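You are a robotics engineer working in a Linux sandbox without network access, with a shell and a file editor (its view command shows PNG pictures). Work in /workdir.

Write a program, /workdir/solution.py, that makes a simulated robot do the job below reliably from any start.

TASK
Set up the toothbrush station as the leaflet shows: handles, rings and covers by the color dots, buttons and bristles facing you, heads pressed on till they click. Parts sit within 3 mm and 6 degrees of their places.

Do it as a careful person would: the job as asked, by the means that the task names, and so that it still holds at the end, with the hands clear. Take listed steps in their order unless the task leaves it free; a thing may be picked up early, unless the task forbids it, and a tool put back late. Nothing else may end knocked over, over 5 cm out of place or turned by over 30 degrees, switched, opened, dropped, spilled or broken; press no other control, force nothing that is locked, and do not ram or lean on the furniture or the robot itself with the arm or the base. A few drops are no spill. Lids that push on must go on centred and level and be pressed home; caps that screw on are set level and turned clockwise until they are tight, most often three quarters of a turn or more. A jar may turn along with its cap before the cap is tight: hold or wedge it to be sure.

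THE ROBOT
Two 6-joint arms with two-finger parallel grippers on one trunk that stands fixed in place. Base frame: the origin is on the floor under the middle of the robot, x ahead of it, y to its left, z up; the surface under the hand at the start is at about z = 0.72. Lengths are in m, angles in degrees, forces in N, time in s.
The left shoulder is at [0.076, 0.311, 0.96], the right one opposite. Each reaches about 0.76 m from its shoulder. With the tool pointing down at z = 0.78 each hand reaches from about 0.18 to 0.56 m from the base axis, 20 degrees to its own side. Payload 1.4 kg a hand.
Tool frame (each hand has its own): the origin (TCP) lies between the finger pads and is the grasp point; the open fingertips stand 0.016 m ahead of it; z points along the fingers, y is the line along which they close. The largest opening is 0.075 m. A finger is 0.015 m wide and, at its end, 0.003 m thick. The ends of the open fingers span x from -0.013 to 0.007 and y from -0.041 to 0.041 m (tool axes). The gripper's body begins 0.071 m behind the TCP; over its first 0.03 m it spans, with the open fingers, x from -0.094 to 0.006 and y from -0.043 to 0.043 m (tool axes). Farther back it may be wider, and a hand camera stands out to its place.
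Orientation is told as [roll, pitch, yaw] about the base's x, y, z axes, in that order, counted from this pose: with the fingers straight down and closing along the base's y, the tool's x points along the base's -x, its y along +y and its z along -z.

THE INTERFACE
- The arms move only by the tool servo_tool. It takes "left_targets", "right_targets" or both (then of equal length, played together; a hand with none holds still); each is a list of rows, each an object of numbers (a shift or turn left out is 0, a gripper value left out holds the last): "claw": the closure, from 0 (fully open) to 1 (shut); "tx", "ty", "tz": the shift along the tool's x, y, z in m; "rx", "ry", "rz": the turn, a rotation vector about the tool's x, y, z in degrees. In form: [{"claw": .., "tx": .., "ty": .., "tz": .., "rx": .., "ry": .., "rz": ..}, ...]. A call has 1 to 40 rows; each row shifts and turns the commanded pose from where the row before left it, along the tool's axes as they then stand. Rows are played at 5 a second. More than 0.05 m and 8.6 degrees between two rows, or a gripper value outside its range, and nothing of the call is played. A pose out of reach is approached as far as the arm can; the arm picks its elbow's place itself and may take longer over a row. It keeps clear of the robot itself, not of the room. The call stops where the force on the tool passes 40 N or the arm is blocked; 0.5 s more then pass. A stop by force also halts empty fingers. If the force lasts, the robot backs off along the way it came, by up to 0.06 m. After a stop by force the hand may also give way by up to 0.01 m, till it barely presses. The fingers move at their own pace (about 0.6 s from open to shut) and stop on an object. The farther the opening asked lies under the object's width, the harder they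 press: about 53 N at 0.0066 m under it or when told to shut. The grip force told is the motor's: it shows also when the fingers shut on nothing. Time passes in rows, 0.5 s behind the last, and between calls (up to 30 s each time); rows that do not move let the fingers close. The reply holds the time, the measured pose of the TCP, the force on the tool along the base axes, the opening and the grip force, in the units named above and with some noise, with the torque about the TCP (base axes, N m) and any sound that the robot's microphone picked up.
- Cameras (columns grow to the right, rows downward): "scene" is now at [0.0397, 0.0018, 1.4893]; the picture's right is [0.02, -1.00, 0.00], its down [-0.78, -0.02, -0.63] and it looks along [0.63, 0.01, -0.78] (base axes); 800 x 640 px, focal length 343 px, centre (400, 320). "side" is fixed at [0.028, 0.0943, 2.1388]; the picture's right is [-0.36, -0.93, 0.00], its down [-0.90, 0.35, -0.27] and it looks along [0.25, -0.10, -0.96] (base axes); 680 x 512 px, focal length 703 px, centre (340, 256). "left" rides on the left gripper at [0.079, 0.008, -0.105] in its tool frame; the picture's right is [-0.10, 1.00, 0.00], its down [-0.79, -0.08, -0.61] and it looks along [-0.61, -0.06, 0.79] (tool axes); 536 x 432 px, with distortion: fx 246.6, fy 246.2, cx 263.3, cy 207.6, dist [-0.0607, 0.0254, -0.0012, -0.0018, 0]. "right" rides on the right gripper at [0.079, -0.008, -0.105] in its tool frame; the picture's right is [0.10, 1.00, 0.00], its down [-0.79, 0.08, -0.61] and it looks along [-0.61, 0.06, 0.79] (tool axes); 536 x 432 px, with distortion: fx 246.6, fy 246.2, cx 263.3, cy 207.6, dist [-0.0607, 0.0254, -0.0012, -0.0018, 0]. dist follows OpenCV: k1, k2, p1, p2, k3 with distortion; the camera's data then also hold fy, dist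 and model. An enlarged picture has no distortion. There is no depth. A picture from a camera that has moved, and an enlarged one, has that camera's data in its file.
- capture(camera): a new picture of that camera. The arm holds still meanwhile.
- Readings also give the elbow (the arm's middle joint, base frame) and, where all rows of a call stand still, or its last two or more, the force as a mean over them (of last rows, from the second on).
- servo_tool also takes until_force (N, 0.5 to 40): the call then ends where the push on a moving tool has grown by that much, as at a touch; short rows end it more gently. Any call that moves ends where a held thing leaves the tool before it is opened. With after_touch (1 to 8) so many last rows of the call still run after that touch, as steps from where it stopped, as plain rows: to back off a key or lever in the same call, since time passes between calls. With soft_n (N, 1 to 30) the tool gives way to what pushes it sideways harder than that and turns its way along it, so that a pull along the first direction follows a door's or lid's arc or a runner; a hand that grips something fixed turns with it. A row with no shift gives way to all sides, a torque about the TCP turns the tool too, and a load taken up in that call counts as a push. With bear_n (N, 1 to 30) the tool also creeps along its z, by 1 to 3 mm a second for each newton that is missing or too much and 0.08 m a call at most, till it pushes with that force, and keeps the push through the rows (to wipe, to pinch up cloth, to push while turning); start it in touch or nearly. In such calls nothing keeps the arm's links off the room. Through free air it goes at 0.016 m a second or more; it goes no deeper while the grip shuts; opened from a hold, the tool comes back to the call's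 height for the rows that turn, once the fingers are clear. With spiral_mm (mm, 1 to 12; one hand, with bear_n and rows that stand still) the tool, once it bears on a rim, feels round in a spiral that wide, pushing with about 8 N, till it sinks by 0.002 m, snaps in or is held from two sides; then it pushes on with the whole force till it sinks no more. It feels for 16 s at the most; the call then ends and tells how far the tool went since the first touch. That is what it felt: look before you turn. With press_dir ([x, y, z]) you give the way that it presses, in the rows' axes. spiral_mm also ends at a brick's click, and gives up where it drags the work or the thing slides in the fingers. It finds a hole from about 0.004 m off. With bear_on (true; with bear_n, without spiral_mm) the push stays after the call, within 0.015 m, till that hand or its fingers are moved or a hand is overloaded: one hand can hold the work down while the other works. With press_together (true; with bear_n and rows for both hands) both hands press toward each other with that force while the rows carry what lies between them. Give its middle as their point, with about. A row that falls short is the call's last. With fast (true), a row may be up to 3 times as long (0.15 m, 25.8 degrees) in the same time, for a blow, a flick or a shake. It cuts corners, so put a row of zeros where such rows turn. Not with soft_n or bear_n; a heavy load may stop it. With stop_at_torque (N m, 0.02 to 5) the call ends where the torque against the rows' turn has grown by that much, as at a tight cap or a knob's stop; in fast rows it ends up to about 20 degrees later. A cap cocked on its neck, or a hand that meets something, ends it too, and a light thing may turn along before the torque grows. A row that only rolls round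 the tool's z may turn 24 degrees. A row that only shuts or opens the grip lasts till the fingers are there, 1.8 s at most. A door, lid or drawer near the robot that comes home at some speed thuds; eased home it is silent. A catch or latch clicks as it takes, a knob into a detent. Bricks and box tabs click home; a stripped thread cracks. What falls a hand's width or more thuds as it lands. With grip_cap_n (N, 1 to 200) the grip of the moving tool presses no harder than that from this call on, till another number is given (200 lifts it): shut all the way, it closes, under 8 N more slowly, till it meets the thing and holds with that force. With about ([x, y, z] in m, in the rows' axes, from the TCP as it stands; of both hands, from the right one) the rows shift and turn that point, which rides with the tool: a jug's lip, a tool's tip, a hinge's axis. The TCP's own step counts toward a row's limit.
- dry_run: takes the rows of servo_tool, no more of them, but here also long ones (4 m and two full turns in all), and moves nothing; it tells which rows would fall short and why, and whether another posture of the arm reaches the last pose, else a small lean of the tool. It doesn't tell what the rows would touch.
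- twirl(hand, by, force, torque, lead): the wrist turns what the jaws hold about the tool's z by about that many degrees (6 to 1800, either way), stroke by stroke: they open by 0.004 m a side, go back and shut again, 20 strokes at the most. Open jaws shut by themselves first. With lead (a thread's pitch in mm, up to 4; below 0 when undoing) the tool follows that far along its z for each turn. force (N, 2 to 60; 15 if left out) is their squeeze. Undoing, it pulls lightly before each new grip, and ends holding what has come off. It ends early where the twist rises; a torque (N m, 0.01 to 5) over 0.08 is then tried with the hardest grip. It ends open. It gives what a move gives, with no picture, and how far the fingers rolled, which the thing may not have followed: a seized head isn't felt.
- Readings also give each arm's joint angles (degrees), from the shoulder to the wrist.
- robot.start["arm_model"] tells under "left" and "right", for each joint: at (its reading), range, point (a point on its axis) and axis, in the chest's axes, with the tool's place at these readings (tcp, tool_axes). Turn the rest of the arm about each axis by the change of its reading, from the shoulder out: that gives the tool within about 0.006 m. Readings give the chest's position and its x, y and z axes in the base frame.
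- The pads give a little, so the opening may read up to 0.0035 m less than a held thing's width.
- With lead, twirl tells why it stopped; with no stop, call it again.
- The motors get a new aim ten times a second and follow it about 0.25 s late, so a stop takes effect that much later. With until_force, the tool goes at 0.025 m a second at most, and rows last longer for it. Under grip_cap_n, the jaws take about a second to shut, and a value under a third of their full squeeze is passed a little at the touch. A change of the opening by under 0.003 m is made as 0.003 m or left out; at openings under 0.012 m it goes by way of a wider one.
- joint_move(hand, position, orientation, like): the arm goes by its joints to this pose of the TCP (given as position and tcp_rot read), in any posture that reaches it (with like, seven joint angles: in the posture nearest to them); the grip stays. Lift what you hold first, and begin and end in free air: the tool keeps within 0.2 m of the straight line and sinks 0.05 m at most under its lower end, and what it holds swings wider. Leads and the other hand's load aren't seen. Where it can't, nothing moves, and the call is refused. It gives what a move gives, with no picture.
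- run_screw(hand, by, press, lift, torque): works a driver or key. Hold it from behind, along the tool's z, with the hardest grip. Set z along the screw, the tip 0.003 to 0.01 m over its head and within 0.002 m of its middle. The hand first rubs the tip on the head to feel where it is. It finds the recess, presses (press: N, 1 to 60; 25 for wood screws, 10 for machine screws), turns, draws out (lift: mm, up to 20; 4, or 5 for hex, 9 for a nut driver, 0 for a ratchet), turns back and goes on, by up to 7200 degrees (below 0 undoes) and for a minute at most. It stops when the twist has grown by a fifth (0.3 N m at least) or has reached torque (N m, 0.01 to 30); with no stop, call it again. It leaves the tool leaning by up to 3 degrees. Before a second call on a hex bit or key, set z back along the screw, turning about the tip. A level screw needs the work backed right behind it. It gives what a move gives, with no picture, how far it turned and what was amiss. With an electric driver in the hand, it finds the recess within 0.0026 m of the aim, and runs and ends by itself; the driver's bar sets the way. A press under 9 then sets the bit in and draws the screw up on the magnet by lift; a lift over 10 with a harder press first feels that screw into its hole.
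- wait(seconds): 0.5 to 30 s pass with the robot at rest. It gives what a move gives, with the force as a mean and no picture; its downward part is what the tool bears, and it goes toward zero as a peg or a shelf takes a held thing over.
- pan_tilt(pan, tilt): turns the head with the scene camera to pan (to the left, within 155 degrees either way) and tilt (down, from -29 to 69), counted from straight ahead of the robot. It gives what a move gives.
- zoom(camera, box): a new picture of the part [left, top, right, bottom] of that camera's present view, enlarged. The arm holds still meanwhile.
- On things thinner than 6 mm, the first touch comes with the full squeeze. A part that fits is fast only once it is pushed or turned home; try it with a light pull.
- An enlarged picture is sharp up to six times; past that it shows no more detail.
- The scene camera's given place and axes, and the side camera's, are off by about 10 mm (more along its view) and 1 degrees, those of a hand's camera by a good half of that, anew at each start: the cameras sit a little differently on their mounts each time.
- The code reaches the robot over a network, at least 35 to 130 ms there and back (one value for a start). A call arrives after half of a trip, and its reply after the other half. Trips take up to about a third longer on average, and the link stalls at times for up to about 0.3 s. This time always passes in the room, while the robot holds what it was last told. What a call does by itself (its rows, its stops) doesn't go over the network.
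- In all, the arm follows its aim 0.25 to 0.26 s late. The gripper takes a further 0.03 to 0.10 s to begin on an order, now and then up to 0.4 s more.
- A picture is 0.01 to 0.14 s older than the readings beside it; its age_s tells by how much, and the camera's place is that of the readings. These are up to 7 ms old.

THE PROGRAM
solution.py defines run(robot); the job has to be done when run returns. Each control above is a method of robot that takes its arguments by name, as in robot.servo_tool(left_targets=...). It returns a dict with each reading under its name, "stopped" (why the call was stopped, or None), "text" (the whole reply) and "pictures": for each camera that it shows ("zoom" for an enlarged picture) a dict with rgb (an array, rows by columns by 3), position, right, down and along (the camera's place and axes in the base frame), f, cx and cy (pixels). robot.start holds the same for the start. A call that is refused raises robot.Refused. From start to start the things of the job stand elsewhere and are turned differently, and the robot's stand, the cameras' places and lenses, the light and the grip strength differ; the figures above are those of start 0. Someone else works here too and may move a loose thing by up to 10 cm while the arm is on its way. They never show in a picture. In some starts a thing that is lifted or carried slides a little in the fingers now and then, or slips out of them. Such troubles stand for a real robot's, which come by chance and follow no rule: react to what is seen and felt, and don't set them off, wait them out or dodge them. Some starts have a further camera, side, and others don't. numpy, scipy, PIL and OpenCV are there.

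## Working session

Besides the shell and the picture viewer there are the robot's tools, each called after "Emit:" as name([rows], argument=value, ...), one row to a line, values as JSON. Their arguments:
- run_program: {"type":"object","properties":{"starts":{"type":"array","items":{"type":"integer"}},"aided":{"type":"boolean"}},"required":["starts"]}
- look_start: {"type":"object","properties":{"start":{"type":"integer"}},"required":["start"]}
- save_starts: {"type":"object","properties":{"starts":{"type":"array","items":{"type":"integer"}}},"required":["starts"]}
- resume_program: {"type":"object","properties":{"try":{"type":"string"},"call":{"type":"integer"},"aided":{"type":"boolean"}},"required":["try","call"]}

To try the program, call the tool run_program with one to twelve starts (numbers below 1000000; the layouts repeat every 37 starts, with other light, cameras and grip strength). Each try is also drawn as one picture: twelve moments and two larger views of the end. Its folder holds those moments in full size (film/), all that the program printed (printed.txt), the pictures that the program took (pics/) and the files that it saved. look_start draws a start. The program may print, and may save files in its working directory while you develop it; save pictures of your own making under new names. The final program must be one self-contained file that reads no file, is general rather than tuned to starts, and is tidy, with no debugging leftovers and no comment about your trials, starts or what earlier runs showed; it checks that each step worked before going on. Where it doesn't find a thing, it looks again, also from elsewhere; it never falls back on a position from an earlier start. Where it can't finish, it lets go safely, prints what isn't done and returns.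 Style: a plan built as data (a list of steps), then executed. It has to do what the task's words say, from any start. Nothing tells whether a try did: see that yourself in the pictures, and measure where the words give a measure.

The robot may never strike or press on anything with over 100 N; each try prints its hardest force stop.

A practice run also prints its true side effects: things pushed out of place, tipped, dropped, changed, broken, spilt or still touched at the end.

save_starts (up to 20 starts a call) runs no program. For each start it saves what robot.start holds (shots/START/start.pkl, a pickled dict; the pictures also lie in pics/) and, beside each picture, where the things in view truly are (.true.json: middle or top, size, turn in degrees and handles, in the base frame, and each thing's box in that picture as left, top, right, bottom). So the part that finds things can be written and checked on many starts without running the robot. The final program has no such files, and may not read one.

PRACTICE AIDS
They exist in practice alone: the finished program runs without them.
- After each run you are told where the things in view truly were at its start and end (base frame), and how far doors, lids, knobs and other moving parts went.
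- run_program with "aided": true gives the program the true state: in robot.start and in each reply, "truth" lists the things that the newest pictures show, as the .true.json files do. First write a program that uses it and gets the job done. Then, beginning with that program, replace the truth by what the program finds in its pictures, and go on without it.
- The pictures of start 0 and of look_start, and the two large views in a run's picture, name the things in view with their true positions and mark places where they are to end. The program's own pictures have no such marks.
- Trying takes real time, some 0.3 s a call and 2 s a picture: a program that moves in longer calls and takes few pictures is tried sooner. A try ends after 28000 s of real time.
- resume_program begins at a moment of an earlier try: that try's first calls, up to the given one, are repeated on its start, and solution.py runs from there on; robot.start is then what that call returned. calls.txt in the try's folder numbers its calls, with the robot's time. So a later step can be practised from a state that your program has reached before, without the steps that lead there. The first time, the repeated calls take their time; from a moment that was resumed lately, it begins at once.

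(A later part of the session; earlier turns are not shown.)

```bash
cd /workdir; cat src/70_grasps.py
```

```text
# ---------------------------------------------------------------- choosing grasps

PITCHES = np.r_[-170:50:10, 50:90:5, 90:181:10]
AROUND = np.arange(0, 360, 15)
FINGERTIP = FINGER[0, 0]
SPARE_OPENING = 14.0
LIFT, FIRST_LOOK = 36.0, 10.0
TIGHT, TIGHTEST = 2.0, -2.0
DETOUR = 14.0           # the cost of putting something down and taking it again
STEEPEST_PRESS = 36.0
SPOTS = [(x, y * side) for y in (462, 540) for x in (0, -75, 75) for side in (1, -1)]


def beyond(value, scale):
    """A cost that sets in softly where a value turns positive."""
    return (np.maximum(value, 0) / scale) ** 2


@dataclass
class Place:
    """Where a part can be put: its "home" in a hole or on a stack of parts, or aside on the table."""

    local: np.ndarray
    stack: tuple = ()
    manner: str = "home"        # else "upright" or "lying"
    crowding: float = 0.0

    def host(self):
        return self.stack[0] if self.stack else None

    def pose(self):
        return self.host().world() @ self.local if self.stack else self.local

    def frames(self, kind):
        """The ways to turn a part there."""
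        if self.manner != "lying":
            return self.pose() @ turn(Z, AROUND)
        lying = turn(Z, AROUND - AROUND % 30) @ turn(Y, 90) @ turn(Z, 12 * AROUND)
        return shift(z=kind.solids[0].half[0]) @ self.pose() @ lying @ shift(z=-kind.height / 2)

    def detours(self, part, sides):
        """The cost of what is left to do, for each side that the part is held from and each frame."""
        if self.manner == "lying":
            return 2 * DETOUR + self.crowding + abs(wrap(AROUND)) / 15 + np.zeros((len(sides), 1))
        off = abs(wrap(AROUND - sides[:, None], part.kind.period or 15))
        if self.manner == "upright":
            return np.full(off.shape, DETOUR + self.crowding + 12 * (part.sort == "head"))
        return np.where(off < 1, 0, np.inf if part.sort == "floss" else DETOUR + off / 20)

    def takes(self, part, lenience=0.0):
        """Whether a part, as last seen, sits here as it should."""
        off = inverse(self.pose()) @ part.world()
        askew = abs(wrap(heading_of(off), part.kind.period)) if part.kind.period else 0
        return (norm(off[:2, 3]) < 2.5 + lenience and abs(off[2, 3]) < 2.5 + lenience
                and angle_between(off[:3, 2], Z) < 4.5 + lenience and askew < 3 + 1.5 * lenience)


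@dataclass
class Grasp:
    arm: Arm
    hold: np.ndarray        # the tool's pose in the part's frame
    opening: float
    cost: float
    tools: np.ndarray       # poses that the hand goes through, taking the part and putting it


def spots_for(scene, part):
    """Free places on the table."""
    others = [solid for thing in scene.seen() if thing.state != "held" for solid in thing.placed_solids()]
    places = []
    for x, y in SPOTS:
        room = min(solid.distance(np.array([x, y, MAT_Z])) for solid in others + scene.table.solids[1:])
        for manner in ("upright", "lying")[:1 + (part.sort != "ring")] * int(room > 45):
            places.append(Place(shift(x, y, TABLE_Z), (), manner,
                                1 + beyond(130 - room, 40) + part.reluctance[np.sign(y)]))
    return places


def standoff(part, holds):
    """How far back along the fingers the hand is clear of the part."""
    balls = np.vstack([solid.balls() for solid in part.solids])
    x, _, z = np.moveaxis(apply(inverse(holds), balls[:, :3]), -1, 0)
    return FINGERTIP + 8 - ((z - balls[:, 3]) * (abs(x + 8) < 22 + balls[:, 3])).min(-1)


def manners_for(part, arm):
    """Tool poses on a part from one side, their costs for each side, and the opening for each side."""
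    kind = part.kind
    pitch, height, bite = np.array(list(product(PITCHES, kind.holds, kind.bites)), float).T
    manners = shift(z=height) @ aimed(0, pitch) @ shift(x=3, z=bite - FINGERTIP)
    costs = 0.06 * abs(height - kind.holds[0]) + 0.4 * (kind.bites[0] - bite)
    costs[clearance([(manners, arm.link_bunches[6])], kind.solids) < 5] = np.inf
    costs = costs[:, None] + np.where(AROUND % kind.flats == 0, 0, np.inf)
    if part.sort == "handle":
        costs[np.outer((BUTTONS[0] < height) & (height < BUTTONS[1]), abs(wrap(AROUND, 180)) > 45)] = np.inf
    widths = np.ptp(turn(Z, AROUND)[:, :3, 1] @ np.vstack([piece.points for piece in part.pieces]).T, axis=1)
    return manners, costs, widths + SPARE_OPENING


def pitch_of(holds):
    return np.degrees(np.arctan2(-holds[..., 2, 0], -holds[..., 2, 2]))


def can_press(holds):
    return angle_between(holds[..., :3, 2], -Z) < STEEPEST_PRESS


def setting_costs(arm, part, holds):
    """How badly each hold suits setting the part in: its foot has to show, and a head be pressed."""
    eye, foot = (holds @ arm.camera.local)[..., :3, 3], inverse(holds @ arm.camera.local)[..., :3, 3]
    costs = (((pitch_of(holds) - part.kind.pitch) / 25) ** 2).clip(0, 6)
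    costs += beyond(angle_between(foot, Z) - 28, 5) + beyond(35 - angle_between(eye, Z), 4)
    return costs + DETOUR * (part.sort == "head") * ~can_press(holds)


def posture_costs(arm, tools):
    joints = arm.joints_for(tools)
    margin = joint_margin(joints)
    costs = beyond(22 - margin, 9) + beyond(62 - joints[..., 2], 6) + (joints[..., 4:] - (90, 0)) ** 2 @ (1e-4, 1e-4)
    return joints, np.where(margin > 4, costs, np.inf)


def taking(tools, backs):
    """Poses that the hand passes to take a part: at it, coming in, and having lifted it."""
    return [tools, tools @ shift(z=-0.5 * backs), tools @ shift(z=-backs - FIRST_LOOK), shift(z=LIFT) @ tools]


def putting(kind, tools, backs):
    return [tools, tools @ shift(z=-0.5 * backs), tools @ shift(z=-backs), shift(z=kind.hover) @ tools]


def passage_costs(arm, passage, openings, obstacles, costs):
    """Adds to the costs what it costs to have the hand at the poses of each passage."""
    costs = costs + np.where(passage[0][..., 2, 2] < 0.3, 0.0, np.inf)
    open_ = np.isfinite(costs)
    openings = np.broadcast_to(openings, costs.shape)[open_]
    postures, own = zip(*(posture_costs(arm, tools[open_]) for tools in passage))
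    own = own[0] + 0.2 * sum(own[1:])
    for joints in postures:
        live = np.isfinite(own)
        if live.any():
            gaps = arm.gaps(joints[live], obstacles, openings[live])
            own[live] += np.where(gaps > TIGHTEST, (12 / np.maximum(gaps, TIGHT)) ** 2 + 20 * (TIGHT - gaps).clip(0), np.inf)
    costs[open_] += own
    return costs


def doubt_costs(arm, part, tools, obstacles):
    """The cost of taking a part where the camera can't see it, or in a way that has failed."""
    costs = 4.0 * (arm.sight(tools, obstacles) < 0)
    for missed in part.missed:
        costs += 2.5 * (angle_between(tools[:, :3, 0], missed[:3, 0]) + angle_between(tools[:, :3, 2], missed[:3, 2]) < 25)
    return costs


def choose_grasp(scene, part, places, ignored=(), added=()):
    """The best way to take a part for one of the places, as if some parts were gone or solids added."""
    best = Grasp(None, None, 0, np.inf, None)
    for arm in scene.arms if places else ():
        manners, costs, openings = manners_for(part, arm)
        holds, backs = turn(Z, AROUND) @ manners[:, None], standoff(part, manners)[:, None]
        obstacles = [*scene.obstacles(arm, [*part.chain(), *ignored]), *added]
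        tools = part.world() @ holds
        picking = passage_costs(arm, taking(tools, backs), openings, obstacles, costs)
        picking[np.isfinite(picking)] += doubt_costs(arm, part, tools[np.isfinite(picking)], obstacles)
        for place in places:
            before = picking[:, :, None] + place.detours(part, AROUND)
            if place.manner == "home":
                before += setting_costs(arm, part, manners)[:, None, None]
            sides, costs = before.argmin(1), before.min(1)
            tools = place.frames(part.kind) @ manners[:, None]
            costs = passage_costs(arm, putting(part.kind, tools, backs), openings[sides],
                                  scene.obstacles(arm, [part, *place.stack, *ignored]), np.where(costs < best.cost, costs, np.inf))
            manner, frame = np.unravel_index(np.argmin(costs), costs.shape)
            if costs[manner, frame] < best.cost:
                hold, side = holds[manner, sides[manner, frame]], sides[manner, frame]
                passed = np.array(taking(part.world() @ hold, backs[manner, 0]) + putting(part.kind, tools[manner, frame], backs[manner, 0]))
                best = Grasp(arm, hold, openings[side], costs[manner, frame], passed)
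    return best


def choose_put(scene, arm, places, home):
    """The best place for the part in the hand, and the part's pose relative to that place.

    Of spots aside, that one is best from where the part gets to its home most easily.
    """
    part, options = arm.held, []
    hold = inverse(part.local)
    side = np.degrees(np.arctan2(-hold[0, 1], hold[1, 1]))
    for place in places:
        poses = place.frames(part.kind) @ turn(Z, -side * (place.manner == "lying"))
        costs = place.detours(part, np.zeros(1))[0] + (place.manner == "home") * setting_costs(arm, part, hold)
        costs = passage_costs(arm, putting(part.kind, poses @ hold, standoff(part, hold)), arm.opening + SPARE_OPENING,
                              scene.obstacles(arm, [part, *place.stack]), costs)
        options.append((costs.min(), place, inverse(place.pose()) @ poses[np.argmin(costs)]))
    options.sort(key=lambda option: option[0])
    if home is None or options[0][1] is home:
        return options[0]

    def with_sequel(option):
        cost, place, turned = option
        there = Part(part.sort, part.colour)
        there.local = place.pose() @ turned
        return cost + min(choose_grasp(scene, there, [home], [part]).cost, 2 * DETOUR)
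    return min([option for option in options if option[1] is not home][:5], key=with_sequel)


def choose_viewpoint(scene, part, random):
    """An arm, and a pose from which its camera sees a part from near by; partly left to chance."""
    options = []
    for arm in scene.arms:
        tools = shift(*part.middle()) @ aimed(*corners(AROUND, (-20, 10, 40), (0,)).T[:2]) @ shift(z=-90)
        costs = passage_costs(arm, [tools], arm.opening, scene.obstacles(arm), random.uniform(0, 3, len(tools)))
        options.append((costs.min(), arm, tools[np.argmin(costs)]))
    cost, arm, tool = min(options, key=lambda option: option[0])
    if not np.isfinite(cost):
        raise Trouble(f"{part} is out of reach")
    return arm, tool


def find_blocker(scene, part, places, grasp, spared):
    """A loose part that had better be moved out of the way first, if there is one."""
    movable = [other for other in scene.parts if other.movable() and other is not part and other not in spared]
    if grasp.cost < DETOUR or not movable:
        return None
    freed = choose_grasp(scene, part, places, movable)
    if freed.cost + DETOUR * 0.6 >= grasp.cost:
        return None
    joints = freed.arm.joints_for(freed.tools)
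    return min(movable, key=lambda other: freed.arm.gaps(joints, other.placed_solids(), freed.opening).min())


def cost_behind_brushes(scene, part, home, ignored=()):
    """What it will cost to bring a part to its home once the brushes stand."""
    top = KINDS["cover"].seat + KINDS["cover"].height - HOLE_DEPTH
    brushes = [rod(13, 0, top).moved(shift(BRUSH_ROW, y)) for y in BRUSH_PLACES]
    gone = [other for other in scene.parts if other.sort in BRUSH_ORDER]
    return choose_grasp(scene, part, [home], [*gone, *ignored], brushes).cost


def would_be_hemmed_in(scene, part):
    return part.state == "loose" and abs(part.middle()[1]) < 200 and cost_behind_brushes(scene, part, part.home) > DETOUR


def rate_sides(scene, part):
    """Note how much harder than usual a part gets to its home from either side of the table."""
    for x, y in SPOTS[:2]:
        there, costs = Part(part.sort), []
        for heading in (0, 90)[:1 + bool(part.kind.period)]:
            there.local = shift(x, y, TABLE_Z) @ turn(Z, heading)
            costs.append(cost_behind_brushes(scene, there, part.home, scene.parts))
        part.reluctance[np.sign(y)] = np.clip(min(costs) - DETOUR / 2, 0, 2 * DETOUR)
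```

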